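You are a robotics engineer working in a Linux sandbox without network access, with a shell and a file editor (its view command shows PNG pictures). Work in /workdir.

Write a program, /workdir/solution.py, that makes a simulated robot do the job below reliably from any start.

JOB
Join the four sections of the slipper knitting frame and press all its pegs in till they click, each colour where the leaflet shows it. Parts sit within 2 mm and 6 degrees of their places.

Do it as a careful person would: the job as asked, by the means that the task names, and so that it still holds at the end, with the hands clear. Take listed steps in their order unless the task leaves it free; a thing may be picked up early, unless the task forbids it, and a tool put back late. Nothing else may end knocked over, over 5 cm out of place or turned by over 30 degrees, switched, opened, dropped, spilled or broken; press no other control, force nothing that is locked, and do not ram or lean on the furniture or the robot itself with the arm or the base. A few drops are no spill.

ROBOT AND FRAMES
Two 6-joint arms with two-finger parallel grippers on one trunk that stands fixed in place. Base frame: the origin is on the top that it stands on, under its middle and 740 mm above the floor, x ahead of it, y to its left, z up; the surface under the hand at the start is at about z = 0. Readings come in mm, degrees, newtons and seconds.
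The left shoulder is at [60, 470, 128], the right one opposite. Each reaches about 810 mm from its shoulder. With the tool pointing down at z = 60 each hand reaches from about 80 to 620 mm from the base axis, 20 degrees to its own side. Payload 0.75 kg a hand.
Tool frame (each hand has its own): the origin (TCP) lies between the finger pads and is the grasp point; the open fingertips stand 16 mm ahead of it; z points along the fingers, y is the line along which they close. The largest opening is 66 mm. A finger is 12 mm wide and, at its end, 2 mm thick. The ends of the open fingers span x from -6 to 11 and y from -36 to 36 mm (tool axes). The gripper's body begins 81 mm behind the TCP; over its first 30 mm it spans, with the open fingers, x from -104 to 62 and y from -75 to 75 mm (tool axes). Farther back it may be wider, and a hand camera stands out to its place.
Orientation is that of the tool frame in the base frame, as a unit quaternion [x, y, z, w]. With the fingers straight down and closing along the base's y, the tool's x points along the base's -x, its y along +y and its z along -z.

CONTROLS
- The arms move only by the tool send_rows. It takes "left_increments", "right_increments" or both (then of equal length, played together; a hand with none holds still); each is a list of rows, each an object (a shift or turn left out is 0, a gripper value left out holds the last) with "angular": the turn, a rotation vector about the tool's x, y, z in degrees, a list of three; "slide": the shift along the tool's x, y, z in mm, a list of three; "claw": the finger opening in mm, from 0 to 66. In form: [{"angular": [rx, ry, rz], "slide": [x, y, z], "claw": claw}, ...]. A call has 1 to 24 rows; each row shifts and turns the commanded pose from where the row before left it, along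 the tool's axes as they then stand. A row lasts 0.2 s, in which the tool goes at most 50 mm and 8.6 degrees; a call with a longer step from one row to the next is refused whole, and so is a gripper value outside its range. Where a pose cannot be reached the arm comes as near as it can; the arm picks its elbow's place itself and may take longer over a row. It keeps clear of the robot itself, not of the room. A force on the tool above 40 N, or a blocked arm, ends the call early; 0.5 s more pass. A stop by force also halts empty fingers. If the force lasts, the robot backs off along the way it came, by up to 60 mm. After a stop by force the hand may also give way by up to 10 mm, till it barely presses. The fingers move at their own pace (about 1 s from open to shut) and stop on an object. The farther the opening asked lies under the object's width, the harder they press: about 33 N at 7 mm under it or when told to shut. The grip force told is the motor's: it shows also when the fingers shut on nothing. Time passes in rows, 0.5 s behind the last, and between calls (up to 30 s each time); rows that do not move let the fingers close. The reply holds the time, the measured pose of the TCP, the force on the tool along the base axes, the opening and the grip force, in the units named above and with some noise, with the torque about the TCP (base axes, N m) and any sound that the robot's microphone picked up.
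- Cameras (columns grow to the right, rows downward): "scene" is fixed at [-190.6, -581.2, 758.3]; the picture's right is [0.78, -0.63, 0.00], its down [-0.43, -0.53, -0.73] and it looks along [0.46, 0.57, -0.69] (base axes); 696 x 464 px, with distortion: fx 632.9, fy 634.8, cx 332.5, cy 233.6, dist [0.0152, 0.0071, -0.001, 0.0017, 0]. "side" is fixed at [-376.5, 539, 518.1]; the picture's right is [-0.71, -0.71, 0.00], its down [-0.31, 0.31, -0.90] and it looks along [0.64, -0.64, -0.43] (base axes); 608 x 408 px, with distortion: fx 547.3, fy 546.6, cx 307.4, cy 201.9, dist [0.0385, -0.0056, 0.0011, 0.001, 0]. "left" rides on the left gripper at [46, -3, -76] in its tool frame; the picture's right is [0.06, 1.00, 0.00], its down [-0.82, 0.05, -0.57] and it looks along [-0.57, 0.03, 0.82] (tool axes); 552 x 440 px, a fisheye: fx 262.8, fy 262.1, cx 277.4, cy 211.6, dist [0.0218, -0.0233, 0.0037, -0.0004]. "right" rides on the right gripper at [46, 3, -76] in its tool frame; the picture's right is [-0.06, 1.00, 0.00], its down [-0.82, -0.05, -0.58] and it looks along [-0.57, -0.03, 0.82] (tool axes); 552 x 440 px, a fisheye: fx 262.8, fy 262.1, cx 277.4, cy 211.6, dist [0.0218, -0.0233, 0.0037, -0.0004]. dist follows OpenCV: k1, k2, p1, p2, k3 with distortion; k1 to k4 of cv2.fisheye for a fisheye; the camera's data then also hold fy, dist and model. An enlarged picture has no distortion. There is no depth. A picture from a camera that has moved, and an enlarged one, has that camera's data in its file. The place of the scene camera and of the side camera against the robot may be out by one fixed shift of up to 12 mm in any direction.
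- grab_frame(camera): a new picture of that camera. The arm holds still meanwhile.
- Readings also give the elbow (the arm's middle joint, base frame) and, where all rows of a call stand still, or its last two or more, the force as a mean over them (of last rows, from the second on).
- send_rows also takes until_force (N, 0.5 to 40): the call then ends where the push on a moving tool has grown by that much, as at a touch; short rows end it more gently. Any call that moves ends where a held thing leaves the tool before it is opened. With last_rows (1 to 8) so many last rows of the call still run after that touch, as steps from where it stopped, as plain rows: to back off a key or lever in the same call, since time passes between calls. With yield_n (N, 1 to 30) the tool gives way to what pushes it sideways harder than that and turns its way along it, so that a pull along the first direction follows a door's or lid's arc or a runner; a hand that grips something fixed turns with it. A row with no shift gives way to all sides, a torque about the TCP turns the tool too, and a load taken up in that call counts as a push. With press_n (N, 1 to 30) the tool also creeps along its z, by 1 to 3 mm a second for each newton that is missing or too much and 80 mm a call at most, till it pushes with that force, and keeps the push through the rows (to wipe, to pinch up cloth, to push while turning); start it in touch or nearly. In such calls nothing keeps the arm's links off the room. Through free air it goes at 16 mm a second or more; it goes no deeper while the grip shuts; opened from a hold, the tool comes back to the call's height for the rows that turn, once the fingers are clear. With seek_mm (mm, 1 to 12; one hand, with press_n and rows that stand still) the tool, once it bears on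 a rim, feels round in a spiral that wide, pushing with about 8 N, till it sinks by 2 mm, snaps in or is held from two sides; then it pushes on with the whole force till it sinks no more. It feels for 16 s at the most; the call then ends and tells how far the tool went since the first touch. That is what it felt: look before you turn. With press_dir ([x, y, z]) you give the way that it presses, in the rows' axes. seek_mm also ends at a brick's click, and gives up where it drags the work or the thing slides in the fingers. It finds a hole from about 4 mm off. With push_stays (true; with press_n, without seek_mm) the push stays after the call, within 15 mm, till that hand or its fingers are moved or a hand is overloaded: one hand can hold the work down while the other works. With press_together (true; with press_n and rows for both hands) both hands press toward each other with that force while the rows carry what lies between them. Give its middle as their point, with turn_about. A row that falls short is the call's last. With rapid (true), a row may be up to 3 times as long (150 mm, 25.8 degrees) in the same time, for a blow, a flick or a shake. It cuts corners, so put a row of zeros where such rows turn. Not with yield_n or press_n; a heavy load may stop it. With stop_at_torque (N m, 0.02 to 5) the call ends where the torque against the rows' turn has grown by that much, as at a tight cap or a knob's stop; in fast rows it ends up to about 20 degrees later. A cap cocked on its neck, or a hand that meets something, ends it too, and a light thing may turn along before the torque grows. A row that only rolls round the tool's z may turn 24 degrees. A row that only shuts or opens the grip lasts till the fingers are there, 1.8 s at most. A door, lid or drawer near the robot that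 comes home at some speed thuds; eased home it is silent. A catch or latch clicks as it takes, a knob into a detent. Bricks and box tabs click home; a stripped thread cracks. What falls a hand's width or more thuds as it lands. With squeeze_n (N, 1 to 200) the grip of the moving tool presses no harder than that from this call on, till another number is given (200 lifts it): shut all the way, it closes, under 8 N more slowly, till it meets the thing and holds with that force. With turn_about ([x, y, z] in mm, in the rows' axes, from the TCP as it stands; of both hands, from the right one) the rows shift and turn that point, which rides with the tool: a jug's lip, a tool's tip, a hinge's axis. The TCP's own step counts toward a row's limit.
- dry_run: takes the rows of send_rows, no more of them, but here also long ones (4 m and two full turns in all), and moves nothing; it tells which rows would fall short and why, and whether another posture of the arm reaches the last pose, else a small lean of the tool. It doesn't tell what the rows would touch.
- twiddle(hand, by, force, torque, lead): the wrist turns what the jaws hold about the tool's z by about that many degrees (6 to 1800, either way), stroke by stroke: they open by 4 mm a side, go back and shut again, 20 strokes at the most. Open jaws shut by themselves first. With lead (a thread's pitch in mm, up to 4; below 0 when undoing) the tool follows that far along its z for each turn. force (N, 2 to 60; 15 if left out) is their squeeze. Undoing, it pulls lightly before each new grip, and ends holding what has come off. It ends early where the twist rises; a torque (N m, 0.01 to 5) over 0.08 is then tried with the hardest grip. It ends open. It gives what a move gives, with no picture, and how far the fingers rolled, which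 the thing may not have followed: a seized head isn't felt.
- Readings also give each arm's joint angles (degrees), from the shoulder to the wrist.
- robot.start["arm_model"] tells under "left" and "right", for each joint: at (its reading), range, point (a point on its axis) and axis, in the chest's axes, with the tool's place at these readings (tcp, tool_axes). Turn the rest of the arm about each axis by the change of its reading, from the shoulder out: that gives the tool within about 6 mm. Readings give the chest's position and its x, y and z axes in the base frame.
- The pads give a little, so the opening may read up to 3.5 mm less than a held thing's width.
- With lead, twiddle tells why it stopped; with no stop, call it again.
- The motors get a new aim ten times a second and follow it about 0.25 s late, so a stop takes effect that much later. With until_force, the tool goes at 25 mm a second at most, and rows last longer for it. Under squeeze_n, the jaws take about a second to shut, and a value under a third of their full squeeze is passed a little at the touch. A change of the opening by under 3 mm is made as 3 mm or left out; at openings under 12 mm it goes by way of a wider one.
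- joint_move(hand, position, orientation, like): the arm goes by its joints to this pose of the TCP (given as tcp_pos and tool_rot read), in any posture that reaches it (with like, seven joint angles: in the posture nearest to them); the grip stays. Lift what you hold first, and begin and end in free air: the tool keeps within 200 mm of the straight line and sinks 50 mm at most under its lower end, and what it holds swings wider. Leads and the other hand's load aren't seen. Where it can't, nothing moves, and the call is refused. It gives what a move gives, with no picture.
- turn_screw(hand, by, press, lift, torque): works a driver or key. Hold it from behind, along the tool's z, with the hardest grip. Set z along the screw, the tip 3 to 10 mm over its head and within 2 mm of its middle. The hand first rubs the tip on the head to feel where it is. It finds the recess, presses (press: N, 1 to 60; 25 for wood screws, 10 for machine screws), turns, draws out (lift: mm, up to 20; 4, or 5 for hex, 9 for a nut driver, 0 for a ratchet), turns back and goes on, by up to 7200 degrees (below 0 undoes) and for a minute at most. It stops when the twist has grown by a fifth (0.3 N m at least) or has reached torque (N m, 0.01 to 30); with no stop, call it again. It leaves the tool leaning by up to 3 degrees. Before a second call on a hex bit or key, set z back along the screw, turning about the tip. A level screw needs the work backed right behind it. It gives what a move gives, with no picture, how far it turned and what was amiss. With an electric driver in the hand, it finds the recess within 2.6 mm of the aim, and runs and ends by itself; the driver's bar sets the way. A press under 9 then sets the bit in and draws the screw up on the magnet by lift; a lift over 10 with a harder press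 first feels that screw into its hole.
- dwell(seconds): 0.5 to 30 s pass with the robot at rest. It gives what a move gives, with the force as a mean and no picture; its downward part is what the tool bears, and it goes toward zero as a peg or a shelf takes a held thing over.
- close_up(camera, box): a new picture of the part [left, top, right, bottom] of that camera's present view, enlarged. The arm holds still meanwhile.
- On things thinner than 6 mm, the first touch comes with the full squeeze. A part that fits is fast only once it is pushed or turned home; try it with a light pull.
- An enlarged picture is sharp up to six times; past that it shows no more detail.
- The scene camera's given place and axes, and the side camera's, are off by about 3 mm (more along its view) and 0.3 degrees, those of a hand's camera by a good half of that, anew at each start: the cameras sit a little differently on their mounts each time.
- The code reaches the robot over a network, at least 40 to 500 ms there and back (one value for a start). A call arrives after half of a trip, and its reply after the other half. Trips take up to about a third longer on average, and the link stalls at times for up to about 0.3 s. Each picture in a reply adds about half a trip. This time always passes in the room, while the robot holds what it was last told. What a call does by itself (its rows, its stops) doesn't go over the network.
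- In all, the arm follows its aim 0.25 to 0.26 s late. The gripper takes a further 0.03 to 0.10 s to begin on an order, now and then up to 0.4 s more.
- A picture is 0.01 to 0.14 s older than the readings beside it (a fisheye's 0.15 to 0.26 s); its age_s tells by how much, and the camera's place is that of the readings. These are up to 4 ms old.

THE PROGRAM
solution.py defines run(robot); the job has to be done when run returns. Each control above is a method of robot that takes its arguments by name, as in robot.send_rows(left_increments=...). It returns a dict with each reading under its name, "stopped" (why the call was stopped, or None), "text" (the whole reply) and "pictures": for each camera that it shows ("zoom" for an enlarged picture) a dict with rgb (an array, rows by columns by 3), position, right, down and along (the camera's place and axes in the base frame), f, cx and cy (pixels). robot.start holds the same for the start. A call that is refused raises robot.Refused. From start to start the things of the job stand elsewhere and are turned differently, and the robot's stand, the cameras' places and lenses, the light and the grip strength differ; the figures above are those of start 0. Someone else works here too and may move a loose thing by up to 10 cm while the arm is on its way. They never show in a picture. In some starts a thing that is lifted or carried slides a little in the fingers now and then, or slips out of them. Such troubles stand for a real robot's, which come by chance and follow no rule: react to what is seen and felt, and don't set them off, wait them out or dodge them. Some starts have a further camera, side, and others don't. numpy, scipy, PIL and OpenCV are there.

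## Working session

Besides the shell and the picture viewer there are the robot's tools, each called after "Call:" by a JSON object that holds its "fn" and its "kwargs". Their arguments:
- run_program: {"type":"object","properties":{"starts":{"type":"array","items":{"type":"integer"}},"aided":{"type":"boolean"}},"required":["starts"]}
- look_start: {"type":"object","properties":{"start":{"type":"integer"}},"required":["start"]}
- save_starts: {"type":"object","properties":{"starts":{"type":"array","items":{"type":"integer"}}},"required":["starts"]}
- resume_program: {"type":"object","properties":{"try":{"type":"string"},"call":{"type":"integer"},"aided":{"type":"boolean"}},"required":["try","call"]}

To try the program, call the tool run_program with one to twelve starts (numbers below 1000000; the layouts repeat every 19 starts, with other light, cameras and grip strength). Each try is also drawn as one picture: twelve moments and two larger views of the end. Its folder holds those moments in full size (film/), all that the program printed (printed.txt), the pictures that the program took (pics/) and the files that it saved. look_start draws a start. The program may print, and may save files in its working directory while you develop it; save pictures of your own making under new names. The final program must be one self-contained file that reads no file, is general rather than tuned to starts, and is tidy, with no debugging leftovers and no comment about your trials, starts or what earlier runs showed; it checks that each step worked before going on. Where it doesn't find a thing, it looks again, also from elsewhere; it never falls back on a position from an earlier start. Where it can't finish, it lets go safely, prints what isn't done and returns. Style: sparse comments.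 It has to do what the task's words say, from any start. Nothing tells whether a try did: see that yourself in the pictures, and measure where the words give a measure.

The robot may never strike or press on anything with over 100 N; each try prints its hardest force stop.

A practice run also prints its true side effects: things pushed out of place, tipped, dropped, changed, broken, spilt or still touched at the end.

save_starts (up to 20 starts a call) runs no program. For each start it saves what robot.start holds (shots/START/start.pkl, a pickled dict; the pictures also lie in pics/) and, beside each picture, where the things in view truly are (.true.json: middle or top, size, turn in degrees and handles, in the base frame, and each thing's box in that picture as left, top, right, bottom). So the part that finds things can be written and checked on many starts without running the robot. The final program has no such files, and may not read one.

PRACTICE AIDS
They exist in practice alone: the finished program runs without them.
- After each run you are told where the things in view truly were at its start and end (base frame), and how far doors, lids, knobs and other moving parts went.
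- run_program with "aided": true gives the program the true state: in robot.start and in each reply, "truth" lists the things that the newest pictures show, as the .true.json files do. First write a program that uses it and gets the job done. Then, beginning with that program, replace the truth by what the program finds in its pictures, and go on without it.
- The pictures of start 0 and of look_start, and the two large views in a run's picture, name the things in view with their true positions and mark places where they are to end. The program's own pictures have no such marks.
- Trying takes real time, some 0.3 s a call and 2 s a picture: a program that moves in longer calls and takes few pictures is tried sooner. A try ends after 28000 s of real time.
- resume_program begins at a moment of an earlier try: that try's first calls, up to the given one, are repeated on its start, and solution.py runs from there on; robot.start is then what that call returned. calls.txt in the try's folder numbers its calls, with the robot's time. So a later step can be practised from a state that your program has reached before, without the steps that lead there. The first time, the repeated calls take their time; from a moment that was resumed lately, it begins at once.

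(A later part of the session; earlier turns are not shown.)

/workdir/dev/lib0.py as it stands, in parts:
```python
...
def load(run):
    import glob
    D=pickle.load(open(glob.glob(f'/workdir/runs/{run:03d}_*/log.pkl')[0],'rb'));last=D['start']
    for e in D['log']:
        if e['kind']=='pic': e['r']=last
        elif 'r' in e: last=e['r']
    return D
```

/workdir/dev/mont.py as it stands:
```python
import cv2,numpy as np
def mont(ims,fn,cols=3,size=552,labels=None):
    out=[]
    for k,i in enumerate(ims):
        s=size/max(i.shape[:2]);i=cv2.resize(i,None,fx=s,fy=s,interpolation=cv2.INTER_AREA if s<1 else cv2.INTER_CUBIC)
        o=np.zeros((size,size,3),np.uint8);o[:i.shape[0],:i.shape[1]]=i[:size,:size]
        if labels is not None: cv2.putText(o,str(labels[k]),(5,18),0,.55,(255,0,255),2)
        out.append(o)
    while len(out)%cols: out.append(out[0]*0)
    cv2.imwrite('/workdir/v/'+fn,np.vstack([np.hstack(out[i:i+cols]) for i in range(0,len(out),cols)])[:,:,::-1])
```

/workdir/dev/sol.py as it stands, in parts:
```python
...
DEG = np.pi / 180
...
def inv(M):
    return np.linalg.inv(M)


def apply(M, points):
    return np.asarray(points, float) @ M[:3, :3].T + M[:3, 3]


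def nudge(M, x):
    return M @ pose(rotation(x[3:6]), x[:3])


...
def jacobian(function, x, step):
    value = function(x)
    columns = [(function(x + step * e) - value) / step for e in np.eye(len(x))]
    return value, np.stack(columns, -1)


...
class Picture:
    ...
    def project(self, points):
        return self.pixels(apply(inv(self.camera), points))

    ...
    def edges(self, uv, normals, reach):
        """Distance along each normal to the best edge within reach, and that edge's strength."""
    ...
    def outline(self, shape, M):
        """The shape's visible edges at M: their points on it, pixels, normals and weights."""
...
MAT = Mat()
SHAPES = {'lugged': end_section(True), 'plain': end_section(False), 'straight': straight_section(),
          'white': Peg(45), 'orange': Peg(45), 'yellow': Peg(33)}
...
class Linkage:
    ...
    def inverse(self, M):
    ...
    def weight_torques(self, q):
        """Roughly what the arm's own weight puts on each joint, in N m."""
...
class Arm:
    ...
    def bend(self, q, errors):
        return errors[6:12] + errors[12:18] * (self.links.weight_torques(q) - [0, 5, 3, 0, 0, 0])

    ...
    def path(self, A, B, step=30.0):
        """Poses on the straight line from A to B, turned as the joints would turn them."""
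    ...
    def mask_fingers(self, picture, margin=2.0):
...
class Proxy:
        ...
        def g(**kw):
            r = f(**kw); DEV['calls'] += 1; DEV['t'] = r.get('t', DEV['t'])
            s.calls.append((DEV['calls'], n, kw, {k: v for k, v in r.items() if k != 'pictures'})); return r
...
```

Call:
{"fn": "run_program", "kwargs": {"starts": [0,8]}}

```text
start 0: the program ran to its end; ended at 170 s after 96 calls; force stops 0; side effects: none; picture: runs/010_start0/film.png
truly, at the start (base frame, mm): lugged frame end middle [157.0, -76.0, 17.0], turned 80.0 degrees; plain frame end middle [153.0, 195.0, 16.0], turned 105.0 degrees; straight frame section middle [192.0, -271.0, 17.0], turned -38.0 degrees; straight frame section middle [219.0, 68.0, 17.0], turned -124.0 degrees; orange frame peg middle [268.0, -109.0, 14.0], turned -90.0 degrees; white frame peg middle [380.0, 131.0, 14.0], turned 126.0 degrees; white frame peg middle [246.0, -16.0, 14.0], turned -147.0 degrees; orange frame peg middle [298.0, -285.0, 14.0], turned -93.0 degrees; white frame peg middle [315.0, 217.0, 14.0], turned -162.0 degrees; white frame peg middle [412.0, 218.0, 9.0], turned 66.0 degrees; orange frame peg middle [346.0, 12.0, 14.0], turned 122.0 degrees; white frame peg middle [238.0, 234.0, 14.0], turned -166.0 degrees; white frame peg middle [309.0, 67.0, 14.0], turned 147.0 degrees; orange frame peg middle [312.0, -324.0, 14.0], turned -98.0 degrees; white frame peg middle [321.0, -19.0, 14.0], turned 131.0 degrees; white frame peg middle [469.0, -297.0, 6.0], turned 113.0 degrees
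truly, at the end (base frame, mm): lugged frame end middle [157.0, -76.0, 17.0], turned 80.0 degrees; plain frame end middle [153.0, 195.0, 16.0], turned 105.0 degrees; straight frame section middle [192.0, -271.0, 17.0], turned -38.0 degrees; straight frame section middle [219.0, 68.0, 17.0], turned -124.0 degrees; orange frame peg middle [268.0, -109.0, 14.0], turned -90.0 degrees; white frame peg middle [380.0, 131.0, 14.0], turned 126.0 degrees; white frame peg middle [246.0, -16.0, 14.0], turned -147.0 degrees; orange frame peg middle [298.0, -285.0, 14.0], turned -93.0 degrees; white frame peg middle [315.0, 217.0, 14.0], turned -162.0 degrees; white frame peg middle [412.0, 218.0, 9.0], turned 66.0 degrees; orange frame peg middle [346.0, 12.0, 14.0], turned 122.0 degrees; white frame peg middle [238.0, 234.0, 14.0], turned -166.0 degrees; white frame peg middle [309.0, 67.0, 14.0], turned 147.0 degrees; orange frame peg middle [312.0, -324.0, 14.0], turned -98.0 degrees; white frame peg middle [321.0, -19.0, 14.0], turned 131.0 degrees; white frame peg middle [469.0, -297.0, 6.0], turned 113.0 degrees
[ 6.48 -0.9   0.26 -0.24  0.57  0.25]
[12 31]   mat left 0.97 [-3.09 -2.44 -5.59 -0.77  0.2   0.4 ]
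[14 36]   mat left 0.95 [ 0.54  0.37  0.21  0.09 -0.05  0.14]
[18 49]   mat left 0.95 [-1.87  1.42 -2.78 -0.    0.67  0.48]
[21 59]   mat left 0.95 [ 1.63  0.39 -0.16  0.11 -0.3  -0.13]
[23 62]   mat left 0.99 [ 1.91  1.44  0.06  0.08 -0.13 -0.04]
[26 64]   mat left 0.98 [ 1.41  0.84  0.06  0.06 -0.14 -0.09]
[29 67]   mat left 0.88 [-0.41 -1.1   0.09 -0.15  0.1   0.11]
[32 70]   mat left 0.9 [-0.35  0.06  0.82 -0.    0.1   0.03]
[35 72]   mat left 0.95 [ 1.89  0.02 -0.37  0.01 -0.27 -0.16]
[38 75]   mat left 0.97 [ 2.32 -0.41  0.6  -0.03 -0.28 -0.12]
[41 78]   mat left 1.0 [ 1.21 -0.44 -0.13  0.03 -0.24  0.02]
[44 81]   mat left 0.96 [ 1.23 -0.15 -2.21 -0.11 -0.3  -0.04]
[47 84]   mat left 0.89 [-0.63 -1.23  0.79 -0.13  0.1   0.06]
[48 84] calibrated left [12.12 -5.52  1.26  0.01  0.29 -0.65 -0.03 -0.23  0.27  1.83  1.91 -1.99  0.   -0.01 -0.03  0.2   0.14 -0.13  1.29  1.67 -1.95 -0.23  0.01 -0.03] [0.85 0.79 4.47 1.08 0.98 1.04 0.34 0.43 0.75 0.51 0.36 0.45 0.35 0.66 0.52 0.45 0.44]
[51 93]   mat right 0.96 [-8.61  5.31  7.16 -1.19  0.19 -6.56]
[53 97]   mat right 0.96 [-2.59 -2.18 -0.8  -0.46  0.43  0.28]
[55 103]   mat right 0.99 [ 0.26  0.18 -0.89  0.22 -0.02  0.06]
[57 107]   mat right 0.91 [-1.14  0.21  0.19 -0.05  0.15  0.16]
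[60 118]   mat right 0.97 [-1.14 -1.01 -1.09 -0.17  0.21  0.4 ]
[62 122]   mat right 0.96 [-0.23  0.06  0.9   0.21 -0.07 -0.14]
[66 135]   mat right 0.97 [ 0.9   0.19 -0.02  0.02 -0.25 -0.07]
[69 145]   mat right 0.98 [ 0.26  0.24  0.39  0.09  0.01 -0.02]
[71 148]   mat right 0.87 [ 0.22 -0.7   0.03 -0.25  0.12 -0.13]
[74 151]   mat right 0.96 [-0.03 -0.14  0.06 -0.08  0.07 -0.04]
[77 154]   mat right 0.95 [-1.48 -1.14  0.17 -0.22  0.26  0.12]
[80 156]   mat right 0.99 [-1.8  -1.01  0.52 -0.12  0.33  0.1 ]
[83 159]   mat right 1.0 [-0.64  0.07  0.28  0.07  0.12 -0.06]
[86 162]   mat right 0.95 [-0.29  0.05  0.24 -0.07  0.03 -0.06]
[89 164]   mat right 0.94 [-0.96 -0.94 -0.55 -0.17  0.15 -0.01]
[92 167]   mat right 0.98 [-1.28 -0.98 -0.47 -0.15  0.22  0.07]
[95 170]   mat right 1.0 [ 0.92 -0.6  -1.61 -0.19 -0.03  0.02]
[96 170] calibrated right [ 2.32 -1.98 -0.87  0.03 -0.38  0.8   0.32  0.14  0.76 -3.78 -1.31 -5.46  0.    0.02 -0.11 -0.06  0.02  0.14  0.63  0.52 -0.95  0.01  0.24  0.13] [0.32 0.61 0.5  0.77 0.47 0.77 0.46 0.42 0.67 0.35 0.52 0.36 0.38 0.54 0.32 0.29 0.64]
[96 170] == checkpoint surveyed
real 164 calls 96 t 169.6

start 8: the program ran to its end; ended at 183 s after 94 calls; force stops 0; side effects: none; picture: runs/010_start8/film.png
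truly, at the start (base frame, mm): lugged frame end middle [106.0, 229.0, 16.0], turned -95.0 degrees; plain frame end middle [215.0, 117.0, 17.0], turned -101.0 degrees; straight frame section middle [144.0, -75.0, 17.0], turned 146.0 degrees; straight frame section middle [153.0, 21.0, 17.0], turned 170.0 degrees; orange frame peg middle [306.0, 331.0, 14.0], turned 88.0 degrees; white frame peg middle [251.0, -98.0, 14.0], turned 96.0 degrees; white frame peg middle [334.0, 53.0, 14.0], turned -155.0 degrees; orange frame peg middle [237.0, -166.0, 14.0], turned 96.0 degrees; white frame peg middle [332.0, -19.0, 14.0], turned -171.0 degrees; white frame peg middle [354.0, 328.0, 11.0], turned -43.0 degrees; orange frame peg middle [170.0, -261.0, 14.0], turned 165.0 degrees; white frame peg middle [259.0, 371.0, 13.0], turned -14.0 degrees; white frame peg middle [319.0, 154.0, 14.0], turned -175.0 degrees; orange frame peg middle [260.0, -130.0, 14.0], turned -135.0 degrees; white frame peg middle [141.0, 71.0, 14.0], turned 124.0 degrees; white frame peg middle [285.0, -327.0, 6.0], turned -175.0 degrees
truly, at the end (base frame, mm): lugged frame end middle [106.0, 229.0, 16.0], turned -95.0 degrees; plain frame end middle [215.0, 117.0, 17.0], turned -101.0 degrees; straight frame section middle [144.0, -75.0, 17.0], turned 146.0 degrees; straight frame section middle [153.0, 21.0, 17.0], turned 170.0 degrees; orange frame peg middle [306.0, 331.0, 14.0], turned 88.0 degrees; white frame peg middle [251.0, -98.0, 14.0], turned 96.0 degrees; white frame peg middle [334.0, 53.0, 14.0], turned -155.0 degrees; orange frame peg middle [237.0, -166.0, 14.0], turned 96.0 degrees; white frame peg middle [332.0, -19.0, 14.0], turned -171.0 degrees; white frame peg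 middle [354.0, 328.0, 11.0], turned -43.0 degrees; orange frame peg middle [170.0, -261.0, 14.0], turned 165.0 degrees; white frame peg middle [259.0, 371.0, 13.0], turned -14.0 degrees; white frame peg middle [319.0, 154.0, 14.0], turned -175.0 degrees; orange frame peg middle [260.0, -130.0, 14.0], turned -135.0 degrees; white frame peg middle [141.0, 71.0, 14.0], turned 124.0 degrees; white frame peg middle [285.0, -327.0, 6.0], turned -175.0 degrees
5.92 -4.84 -2.76 -0.25 -0.09 -0.09]
[12 35]   mat left 0.91 [-0.51 -1.95  0.33 -0.66  0.11  0.32]
[14 40]   mat left 0.91 [-0.34 -0.13  0.42 -0.02 -0.21  0.05]
[17 52]   mat left 0.85 [-1.35  0.95 -0.42  0.14  0.29  0.33]
[20 62]   mat left 0.83 [ 3.23  0.61  0.03  0.24 -0.66 -0.41]
[22 65]   mat left 0.92 [ 4.03 -2.68  0.23 -0.47 -0.59 -0.28]
[25 69]   mat left 0.9 [ 5.35  0.83 -0.81  0.04 -0.89 -0.34]
[28 72]   mat left 0.91 [-4.02 -2.38  1.88 -0.39  0.6   0.46]
[31 75]   mat left 0.86 [-2.37 -0.42  1.6  -0.04  0.39  0.16]
[34 78]   mat left 0.87 [ 5.52 -2.46 -2.38 -0.48 -0.89 -0.36]
[37 81]   mat left 0.91 [ 5.25 -3.33  1.01 -0.5  -0.92 -0.39]
[40 85]   mat left 0.97 [ 4.18 -7.35  1.22 -1.08 -0.89 -0.58]
[43 88]   mat left 0.9 [ 1.51 -0.38  0.09  0.   -0.24 -0.09]
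[46 92]   mat left 0.92 [-0.15 -0.16 -0.22 -0.03 -0.07  0.14]
[47 92] calibrated left [ 5.94  1.3   2.59 -0.4  -0.17  0.49  0.35  0.58 -0.33 -3.34  0.4   3.16  0.   -0.03 -0.25  0.02  0.24  0.02 -0.21  0.89 -3.31 -0.16 -0.01  0.02] [1.49 1.55 5.   0.92 0.58 0.82 0.67 0.87 1.01 1.2  1.24 1.08 1.28 1.03 1.12 0.27 0.35]
[50 100]   mat right 0.94 [ 7.78 -1.36  3.85 -0.95 -4.08  2.65]
[52 105]   mat right 0.91 [ 3.6  10.08  2.75  1.36 -0.27  0.29]
[54 111]   mat right 0.88 [ 4.48  0.17  2.2   0.43 -0.55 -0.37]
[56 115]   mat right 0.89 [-0.66  0.45  0.89 -0.24  0.04 -0.11]
[59 125]   mat right 0.92 [-2.14 -1.27 -1.31 -0.41  0.28  0.28]
[61 130]   mat right 0.94 [-0.12  0.62  0.62  0.1   0.08  0.03]
[64 142]   mat right 0.91 [-0.27  0.87 -2.23 -0.01 -0.18 -0.17]
[67 152]   mat right 0.95 [-0.84  0.51  0.21  0.19  0.13  0.06]
[69 156]   mat right 0.9 [ 4.17 -1.36  1.54 -0.2  -0.55 -0.46]
[72 160]   mat right 0.95 [-2.71 -0.08 -0.8  -0.01  0.51  0.2 ]
[75 163]   mat right 0.94 [-3.25 -1.02  0.51 -0.15  0.41  0.15]
[78 166]   mat right 0.95 [-3.79 -2.06  0.83 -0.24  0.51  0.23]
[81 169]   mat right 0.9 [-3.36 -0.25 -0.91 -0.06  0.4   0.12]
[84 172]   mat right 0.91 [ 2.64 -0.57  1.66  0.02 -0.44 -0.33]
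[87 176]   mat right 0.96 [ 0.36 -2.05  0.04 -0.24  0.01 -0.19]
[90 179]   mat right 0.96 [ 0.4  -2.47 -1.03 -0.41 -0.01 -0.21]
[93 182]   mat right 0.94 [-5.4  -2.9   1.41 -0.2   0.79  0.59]
[94 182] calibrated right [-2.31 -0.13  1.69  0.25 -0.48  0.17  0.11  1.19 -0.14 -1.39 -0.31  4.2   0.   -0.04 -0.09 -0.18  0.11  0.12  0.61  1.65  0.4  -0.07  0.07  0.06] [0.92 1.37 0.92 0.68 1.25 0.94 0.26 0.46 1.65 0.72 0.87 0.99 1.12 0.95 0.48 0.47 0.82]
[94 182] == checkpoint surveyed
real 176 calls 94 t 182.1
```

```bash
cd /workdir; ls -la --time-style=full-iso runs/010_start0 runs/010_start8 | grep -E "pkl|solution|printed"; cat > dev/t2.py <<'E'
import sys; sys.path.insert(0,'/workdir/dev')
from sol import *
import pickle,glob
for f in sorted(glob.glob('runs/010_start8/ck_*.pkl')):
    job=pickle.load(open(f,'rb'))[0]
    for arm in job.arms:
        print(f,arm.side);last=None
        for (q,cam,L) in arm.sightings:
            qt=arm.links.inverse(inv(nudge(arm.first_base,arm.errors))@cam@inv(nudge(arm.mount,arm.errors[18:])))
            print((q/DEG).round(0).astype(int),(qt-q-arm.bend(q,arm.errors))/DEG,arm.links.weight_torques(q)[1:],'' if last is None else np.sign(q-last).astype(int));last=q
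E
python dev/t2.py
```

```text
-rw-r--r--  1 agent agent  3201206 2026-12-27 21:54:26.011303795 +0000 ck_0096.pkl
-rw-r--r--  1 agent agent   181709 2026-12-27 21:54:26.025552911 +0000 dev.pkl
-rw-r--r--  1 agent agent     2705 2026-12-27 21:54:26.025552911 +0000 printed.txt
-rw-r--r--  1 agent agent      327 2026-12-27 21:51:41.310817512 +0000 solution.py
-rw-r--r--  1 agent agent 21949110 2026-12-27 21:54:26.021552911 +0000 tiles.pkl
-rw-r--r--  1 agent agent  3201204 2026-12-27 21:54:37.591149995 +0000 ck_0094.pkl
-rw-r--r--  1 agent agent   177426 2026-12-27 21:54:37.601889164 +0000 dev.pkl
-rw-r--r--  1 agent agent     2706 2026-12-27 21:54:37.601889164 +0000 printed.txt
-rw-r--r--  1 agent agent      327 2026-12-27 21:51:40.881175398 +0000 solution.py
-rw-r--r--  1 agent agent 21949110 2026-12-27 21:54:37.597553334 +0000 tiles.pkl
runs/010_start8/ck_0094.pkl left
[-56   6  80  -1 102 -11] [-0.87 -1.21  1.29  0.65 -0.85 -0.7 ] [ 5.29  3.49 -0.02  0.05  0.  ] 
[-15   6  96 -21 100 -29] [ 0.19  0.79 -0.45 -0.16  0.38  0.05] [ 5.04  3.23  0.17 -0.14 -0.02] [ 1  1  1 -1 -1 -1]
[-76  28  63  16 110  30] [-1.07  3.11 -5.06  0.59  1.92 -0.7 ] [ 7.15  3.33 -0.11 -0.11  0.01] [-1  1 -1  1  1  1]
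[-18   0 111 -30  88 122] [ 0.07  0.13  0.01 -0.03 -0.06 -0.03] [ 4.13  2.96  0.42 -0.3  -0.01] [ 1 -1  1 -1 -1  1]
[ -85   11   93   27   97 -133] [-0.1   0.11 -0.08  0.1   0.14 -0.08] [ 5.33  3.03 -0.39 -0.32 -0.01] [-1  1 -1  1  1 -1]
[-16   2 126 -47  72 -29] [-0.01  0.3  -0.15 -0.1   0.05  0.05] [ 4.07  2.66  0.31 -0.2  -0.04] [ 1 -1  1 -1 -1  1]
[-63 -24 130  11  70 113] [-0.1   0.01  0.09  0.05 -0.07 -0.04] [ 1.97  3.3   0.02 -0.01 -0.  ] [-1 -1  1  1 -1  1]
[ -40  -26  132   -3   69 -130] [-0.54 -0.57  0.5   0.33 -0.44 -0.66] [ 1.7   3.29 -0.08 -0.03 -0.01] [ 1 -1  1 -1 -1 -1]
[ -71   -6  101   -3   83 -118] [-0.89 -0.39  0.68  0.69 -0.64 -0.88] [ 3.94  3.38 -0.09 -0.05 -0.  ] [-1  1 -1 -1  1  1]
[ -56   -1   94   -3   82 -132] [-0.8  -1.06  1.07  0.68 -0.82 -0.67] [ 4.46  3.4  -0.08 -0.04 -0.01] [ 1  1 -1  1 -1 -1]
[ -44   13   76   -2   86 -136] [ 0.26  0.96 -0.97 -0.24  0.73  0.29] [ 5.88  3.39 -0.08 -0.06 -0.  ] [ 1  1 -1  1  1 -1]
[ -25   -4   97   -4   84 -117] [ 0.35  0.58 -0.31 -0.2   0.2   0.29] [ 4.15  3.41 -0.09 -0.02 -0.  ] [ 1 -1  1 -1 -1  1]
[ -36  -22  115   -3   84 -112] [-1.45 -0.75  0.39  0.85 -0.29 -1.39] [ 2.27  3.42 -0.1  -0.02 -0.01] [-1 -1  1  1 -1  1]
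[ -56  -33  122   -4   88 -104] [-1.51 -1.    1.    0.75 -0.81 -1.35] [ 1.19  3.43 -0.1  -0.01 -0.  ] [-1 -1  1 -1  1  1]
[ -6 -50 131  -2 103 -54] [-1.36 -2.09  1.32  0.17 -0.71 -1.38] [-0.38  3.44 -0.1   0.04  0.01] [ 1 -1  1  1  1  1]
[  1 -29 121  -3  91 -76] [ 0.07 -0.38  0.3  -0.06 -0.15  0.11] [ 1.61  3.44 -0.11 -0.    0.01] [ 1  1 -1 -1 -1 -1]
[  1  -9 103  -4  86 -91] [-0.06  0.06 -0.09  0.03  0.05  0.08] [ 3.62  3.43 -0.11 -0.   -0.  ] [ 1  1 -1 -1 -1 -1]
runs/010_start8/ck_0094.pkl right
[ 62  24  55   2 110  18] [ 0.44 -0.5   0.61 -0.36 -0.42  0.4 ] [ 6.89  3.42  0.02  0.04 -0.  ] 
[25 12 87 29 99 33] [-0.15  0.62 -0.42  0.17  0.25  0.01] [ 5.71  3.32 -0.26 -0.09  0.04] [-1 -1  1  1 -1  1]
[ 81  30  55 -15 106 -29] [ 0.51 -0.35  0.95 -0.54 -0.51  0.63] [ 7.41  3.43  0.1   0.01 -0.02] [ 1  1 -1 -1  1 -1]
[  29    6  103   39   84 -119] [ 0.    0.18 -0.06  0.05  0.03 -0.01] [ 4.94  3.11 -0.51 -0.22 -0.01] [-1 -1  1  1 -1 -1]
[ 80  21  73 -17 100 120] [ 0.44 -0.21  0.48 -0.46 -0.18  0.53] [ 6.42  3.21  0.31 -0.22 -0.01] [ 1  1 -1 -1  1  1]
[ 28   7 119  58  65  30] [-0.07  0.26 -0.1   0.1   0.04 -0.13] [ 4.8   2.88 -0.35 -0.16  0.06] [-1 -1  1  1 -1 -1]
[  70   -9  115   -6   71 -112] [ 0.09  0.09 -0.13 -0.09  0.13  0.11] [ 3.5   3.29 -0.07 -0.02 -0.  ] [ 1 -1 -1 -1  1 -1]
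[ 52 -14 121   7  67 136] [ 0.15 -0.23  0.29 -0.13 -0.28  0.18] [ 2.96  3.26  0.02 -0.04 -0.  ] [-1 -1  1  1 -1  1]
[ 51  26  56   4  92 153] [-0.48  0.67 -0.71  0.55  0.52 -0.49] [ 7.01  3.34  0.02 -0.07 -0.  ] [-1  1 -1 -1  1  1]
[ 62  13  75   7  86 133] [ 0.3  -0.35  0.4  -0.34 -0.36  0.21] [ 5.88  3.41  0.03 -0.03 -0.  ] [ 1 -1  1  1 -1 -1]
[ 75   5  85   7  84 131] [ 0.43 -0.33  0.57 -0.38 -0.43  0.34] [ 5.15  3.41  0.03 -0.03 -0.  ] [ 1 -1  1  1 -1 -1]
[ 64 -19 112   9  84 105] [ 0.8  -0.63  0.83 -0.5  -0.68  0.73] [2.59 3.44 0.04 0.   0.  ] [-1 -1  1  1 -1 -1]
[ 47 -10 104   8  83 117] [ 0.58 -0.53  0.4  -0.36 -0.23  0.5 ] [ 3.51  3.41  0.04 -0.03 -0.  ] [-1  1 -1 -1 -1  1]
[ 35   4  87   8  85 121] [-0.33  0.51 -0.32  0.32  0.24 -0.39] [ 5.01  3.41  0.04 -0.03 -0.  ] [-1  1 -1 -1  1  1]
[ 17 -14 107   7  81 132] [ 0.12  0.48 -0.3  -0.06  0.11 -0.03] [ 3.16  3.41  0.03 -0.03  0.  ] [-1 -1  1 -1 -1  1]
[ 24 -34 123   7  86 125] [ 0.52  0.67 -0.44 -0.24  0.15  0.36] [ 1.07  3.42  0.04 -0.02  0.  ] [ 1 -1  1  1  1 -1]
[ 43 -50 131   8  95 115] [ 3.1  -1.11  0.87 -0.91 -0.78  3.07] [-0.43  3.39  0.04 -0.01  0.  ] [ 1 -1  1  1  1 -1]
```

```bash
cd /workdir; cat > dev/dv.py <<'E'
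import sys; sys.path.insert(0,'/workdir/dev')
from sol import *
import pickle,glob,json,os
from mont import mont
def rundir(run,start=None):
    if isinstance(run,str): return run
    return sorted(glob.glob(f'/workdir/runs/{run:03d}_start{start if start is not None else "*"}*'))[0]
def devlog(d): return pickle.load(open(d+'/dev.pkl','rb'))
def getpic(d,k):
    f=[x for x in glob.glob(f"{d}/pics/{k['call']:03d}_*.png")][0]
    p=Picture(dict(k['data'],rgb=cv2.imread(f)[:,:,::-1].copy()));p.camera=k['camera'];p.tool=k['tool'];p.joints=k['joints'];p.k=k
    return p
def draw(p,items,k=1.0,gamma=.7):
    im=cv2.resize((255*(p.rgb/255.)**gamma).astype(np.uint8),None,fx=k,fy=k,interpolation=cv2.INTER_CUBIC)
    for n,(shape,M) in enumerate(items):
        for u in p.outline(shape,M)[1]: cv2.circle(im,tuple(np.round(((u+.5)*k-.5)*8).astype(int)),6,[(255,0,0),(0,255,0),(0,128,255)][n%3],-1,cv2.LINE_AA,3)
    return im
def marked(p,k=1.0): return draw(p,[(SHAPES[kd],p.camera@M) for kd,M,s in p.k['marks']],k)
def lastck(d): return pickle.load(open(sorted(glob.glob(d+'/ck_*.pkl'))[-1],'rb'))
E
cat > dev/t3.py <<'E'
from dv import *
d=rundir(10,8);D=devlog(d);K=[k for k in D['kept'] if k['data'].get('model')=='fisheye']
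job=lastck(d)[0];ims=[]
for n in (2,9):
    p=getpic(d,K[n]);p.camera=job.arms[0].sightings[n][1];ims.append(draw(p,[(MAT,np.eye(4))],2.4)[:700])
cv2.imwrite('/workdir/v/a.png',np.vstack(ims)[:,:,::-1])
E
cd dev; python t3.py
```

```text
(no output)
```

View /workdir/v/a.png

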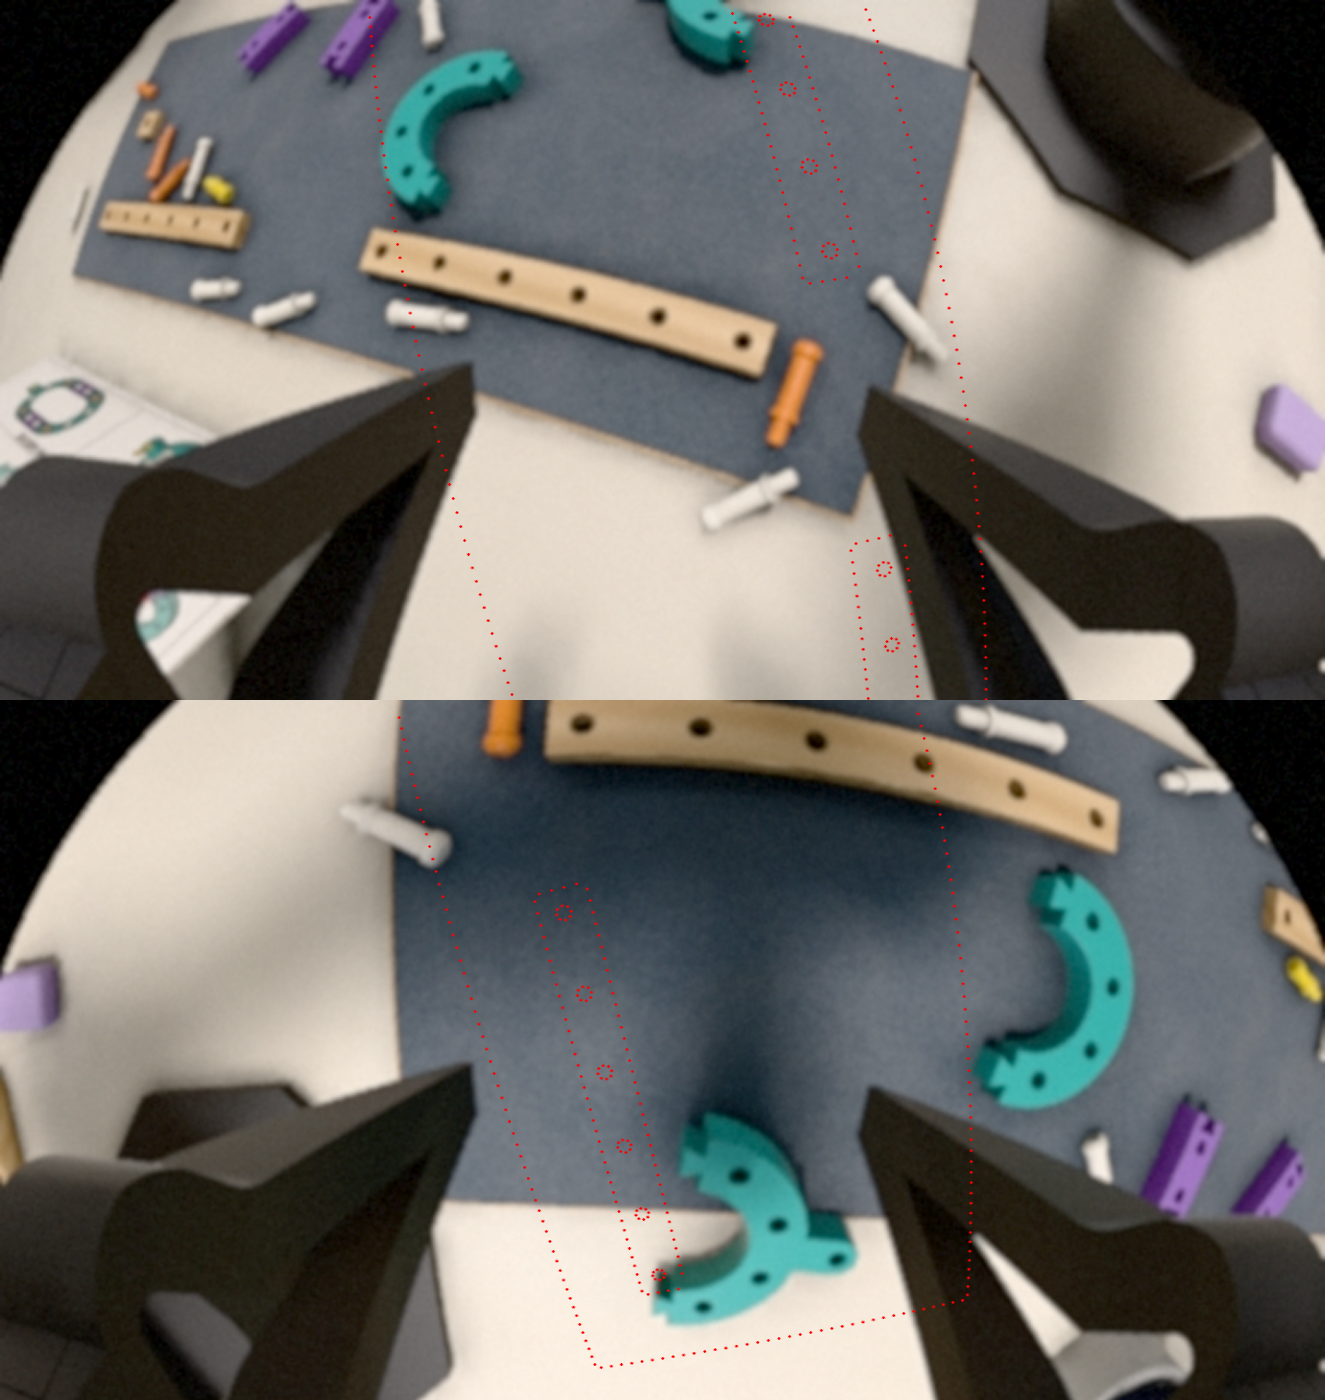

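```bash
cd /workdir; cat > dev/t3.py <<'E'
from dv import *
import sol
def load(d):
    D=devlog(d);job=lastck(d)[0];out=[]
    for arm in job.arms:
        for q,cam,L in arm.sightings:
            k=[k for k in D['kept'] if np.allclose(k['joints'],q) and k['data'].get('model')=='fisheye'][0]
            p=getpic(d,k);p.camera=cam;arm.reply={arm.side+'_opening':66};p.tool=cam@inv(arm.mount);arm.mask_fingers(p);p.arm=arm;out.append(p)
    return job,out
def deform(P,g):
    # g: mat half x,y; rack x shift, rack y spread, rack z, rack half x, block x, block y, border z
    P=P.copy();b=(abs(P[:,0])>110)|(abs(P[:,1])>320);blk=~b&(P[:,0]<20);rk=~b&~blk
    P[b,0]+=g[0]*P[b,0]/117.5;P[b,1]+=g[1]*P[b,1]/327;P[rk,0]+=g[2]+g[5]*(P[rk,0]-62.2)/11.3;P[rk,1]+=g[3]*np.sign(P[rk,1]);P[~b,2]+=g[4]*(P[~b,2]>10);P[blk,0]+=g[6];P[blk,1]+=g[7]
    return P
if __name__=='__main__':
  for d in sys.argv[1:]:
    job,ps=load(d);H=np.zeros((8,8));b=np.zeros(8)
    for p in ps:
        pts,uv,n,w=p.outline(MAT,np.eye(4));dist,s=p.edges(uv,n,3);f=uv+dist[:,None]*n;w=w*np.clip((s-.05)/.15,0,1)/(1+(dist/1.2)**2)**2
        r,J=jacobian(lambda x:((p.project(apply(nudge(np.eye(4),x),deform(pts,x[6:])))-f)*n).sum(1),np.zeros(14),1e-4)
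        A=J.T@(J*w[:,None]);g=J.T@(w*r);S=A[6:,:6]@inv(A[:6,:6]);H+=A[6:,6:]-S@A[:6,6:];b+=g[6:]-S@g[:6]
    print(d,-np.linalg.solve(H+np.diag([.1,100,.1,.1,.1,.1,.1,.1]),b),[len(a.sightings) for a in job.arms])
  ims=[draw(ps[n],[(MAT,np.eye(4))],2.4)[:640] for n in (2,9)]
  cv2.imwrite('/workdir/v/a.png',np.vstack(ims)[:,:,::-1])
E
cd dev; python t3.py ../runs/010_start0 ../runs/010_start8; head -8 ../runs/010_start8/printed.txt
```

```text
[3 8]   mat left 0.87 [ 0.87 -3.44 -8.07 -0.18 -4.01  0.93]
[5 13]   mat left 0.9 [ 1.1   9.61  2.61  1.68 -0.56 -0.7 ]
[7 19]   mat left 0.68 [ 1.26 15.73  4.98  0.41  0.44  0.08]
[9 24]   mat left 0.86 [-5.92 -4.84 -2.76 -0.25 -0.09 -0.09]
[12 35]   mat left 0.91 [-0.51 -1.95  0.33 -0.66  0.11  0.32]
[14 40]   mat left 0.91 [-0.34 -0.13  0.42 -0.02 -0.21  0.05]
[17 52]   mat left 0.85 [-1.35  0.95 -0.42  0.14  0.29  0.33]
[20 62]   mat left 0.83 [ 3.23  0.61  0.03  0.24 -0.66 -0.41]Traceback (most recent call last):
  File "/workdir/dev/t3.py", line 17, in <module>
    job,ps=load(d);H=np.zeros((8,8));b=np.zeros(8)
           ~~~~^^^
  File "/workdir/dev/t3.py", line 8, in load
    p=getpic(d,k);p.camera=cam;arm.reply={arm.side+'_opening':66};p.tool=cam@inv(arm.mount);arm.mask_fingers(p);p.arm=arm;out.append(p)
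  File "/workdir/dev/dv.py", line 10, in getpic
    f=[x for x in glob.glob(f"{d}/pics/{k['call']:03d}_*.png")][0]
      ~~~~~~~~~~~~~~~~~~~~~~~~~~~~~~~~~~~~~~~~~~~~~~~~~~~~~~~~~^^^
IndexError: list index out of range
```

View /workdir/v/a.png

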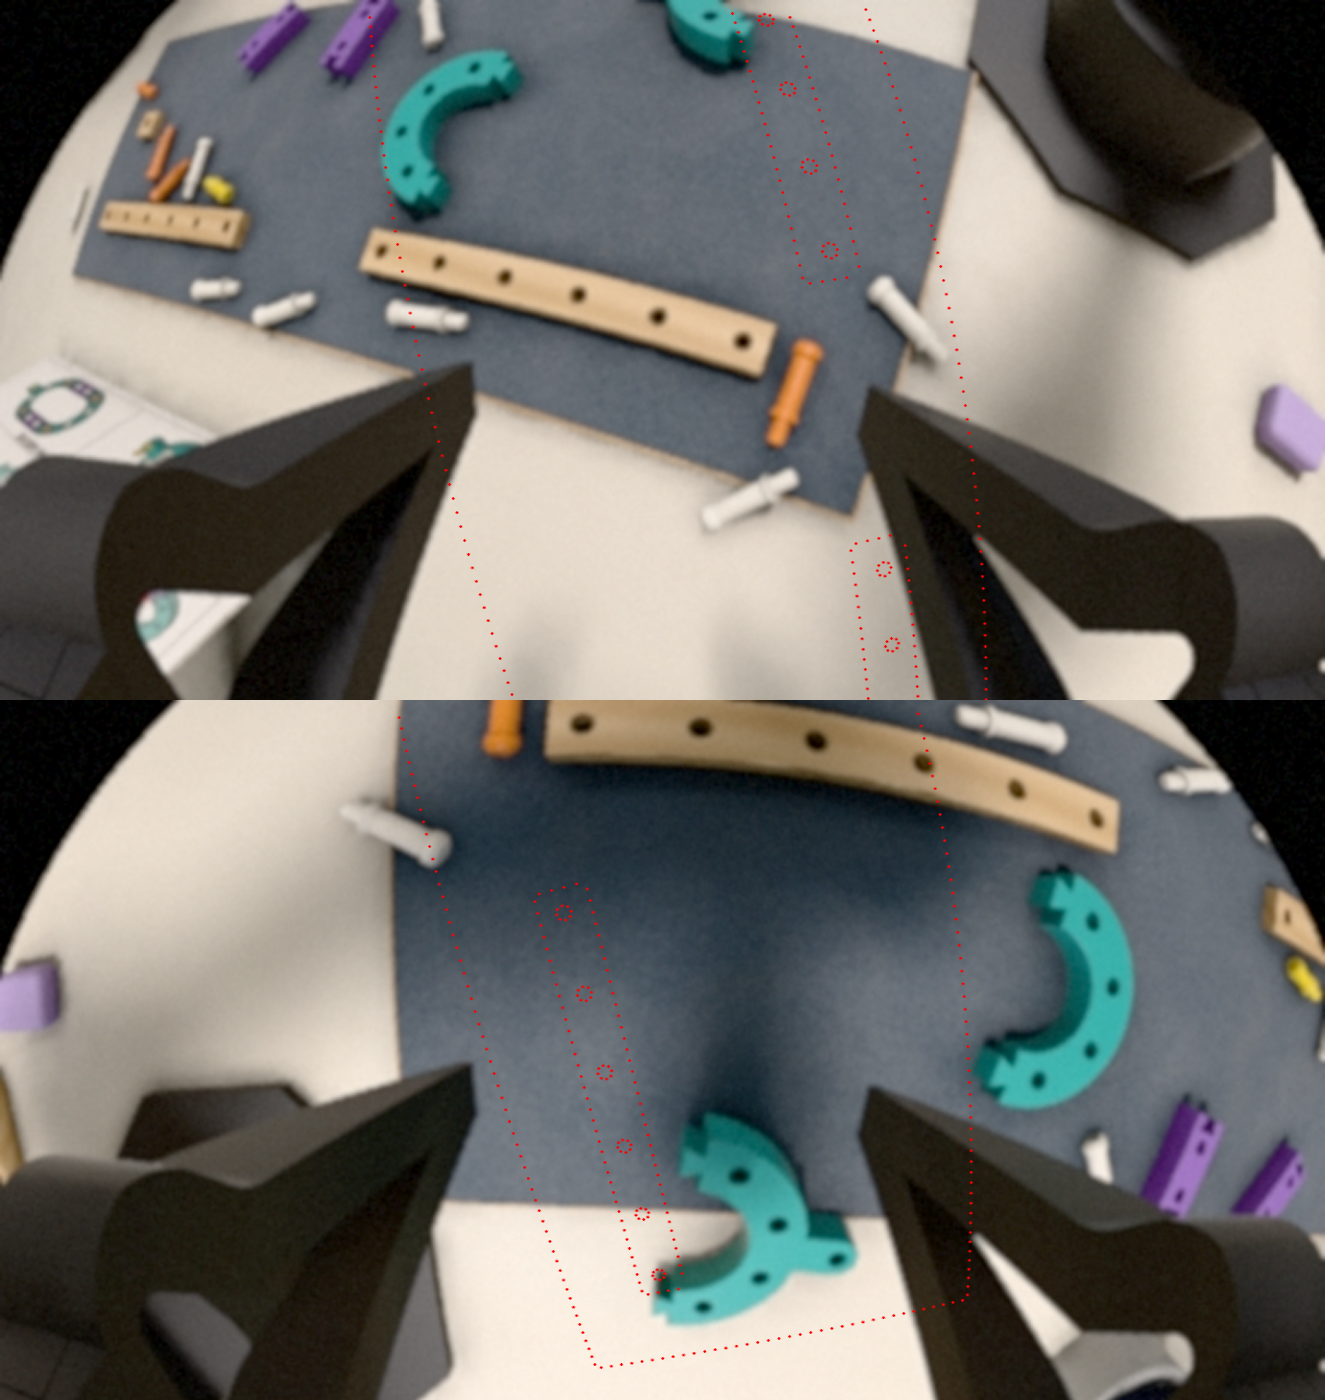

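```bash
cd /workdir/runs/010_start8; ls pics | grep png | tr '\n' ' '; grep -n -E "grab|close" calls.txt | head -8; python - <<'E'
import pickle
print([k['call'] for k in pickle.load(open('dev.pkl','rb'))['kept']])
E
```

```text
000_left.png 000_right.png 000_scene.png 000_side.png 004_left.png 007_left.png 010_left.png 012_left.png 017_left.png 020_left.png 025_left.png 029_left.png 032_left.png 033_zoom.png 035_left.png 036_zoom.png 039_left.png 040_zoom.png 042_left.png 043_zoom.png 046_left.png 047_zoom.png 049_left.png 050_zoom.png 053_left.png 054_zoom.png 056_left.png 057_zoom.png 060_left.png 061_zoom.png 065_right.png 067_right.png 070_right.png 072_right.png 076_right.png 079_right.png 083_right.png 087_right.png 089_right.png 090_zoom.png 092_right.png 093_zoom.png 096_right.png 097_zoom.png 099_right.png 100_zoom.png 103_right.png 104_zoom.png 106_right.png 107_zoom.png 109_right.png 110_zoom.png 113_right.png 114_zoom.png 116_right.png 117_zoom.png 3:3 8.8 s grab_frame
5:5 13.6 s grab_frame
7:7 19.5 s grab_frame
9:9 24.5 s grab_frame
12:12 35.2 s grab_frame
14:14 40.6 s grab_frame
17:17 52.0 s grab_frame
20:20 62.4 s grab_frame
[3, 5, 7, 9, 12, 14, 17, 20, 22, 23, 25, 26, 28, 29, 31, 32, 34, 35, 37, 38, 40, 41, 43, 44, 46, 47, 50, 52, 54, 56, 59, 61, 64, 67, 69, 70, 72, 73, 75, 76, 78, 79, 81, 82, 84, 85, 87, 88, 90, 91, 93, 94]
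```

```bash
cd /workdir/dev; python - <<'E'
s=open('dv.py').read()
s=s.replace("def devlog(d): return pickle.load(open(d+'/dev.pkl','rb'))","""def devlog(d):
    D=pickle.load(open(d+'/dev.pkl','rb'))
    fs=sorted([f for f in glob.glob(d+'/pics/*.png') if not os.path.basename(f).startswith('000_')],key=lambda f:int(os.path.basename(f).split('_')[0]))
    for k,f in zip(D['kept'][::-1],fs[::-1]): k['file']=f
    return D""").replace("""f=[x for x in glob.glob(f"{d}/pics/{k['call']:03d}_*.png")][0]""","f=k['file']")
open('dv.py','w').write(s)
E
python t3.py ../runs/010_start0 ../runs/010_start8
```

```text
../runs/010_start0 [ 0.09  0.05 -0.11 -0.01  0.23 -0.06  0.05  0.08] [17, 17]
../runs/010_start8 [-0.11 -0.03 -0.09  0.12  0.6   0.16 -0.07 -0.07] [17, 17]
```

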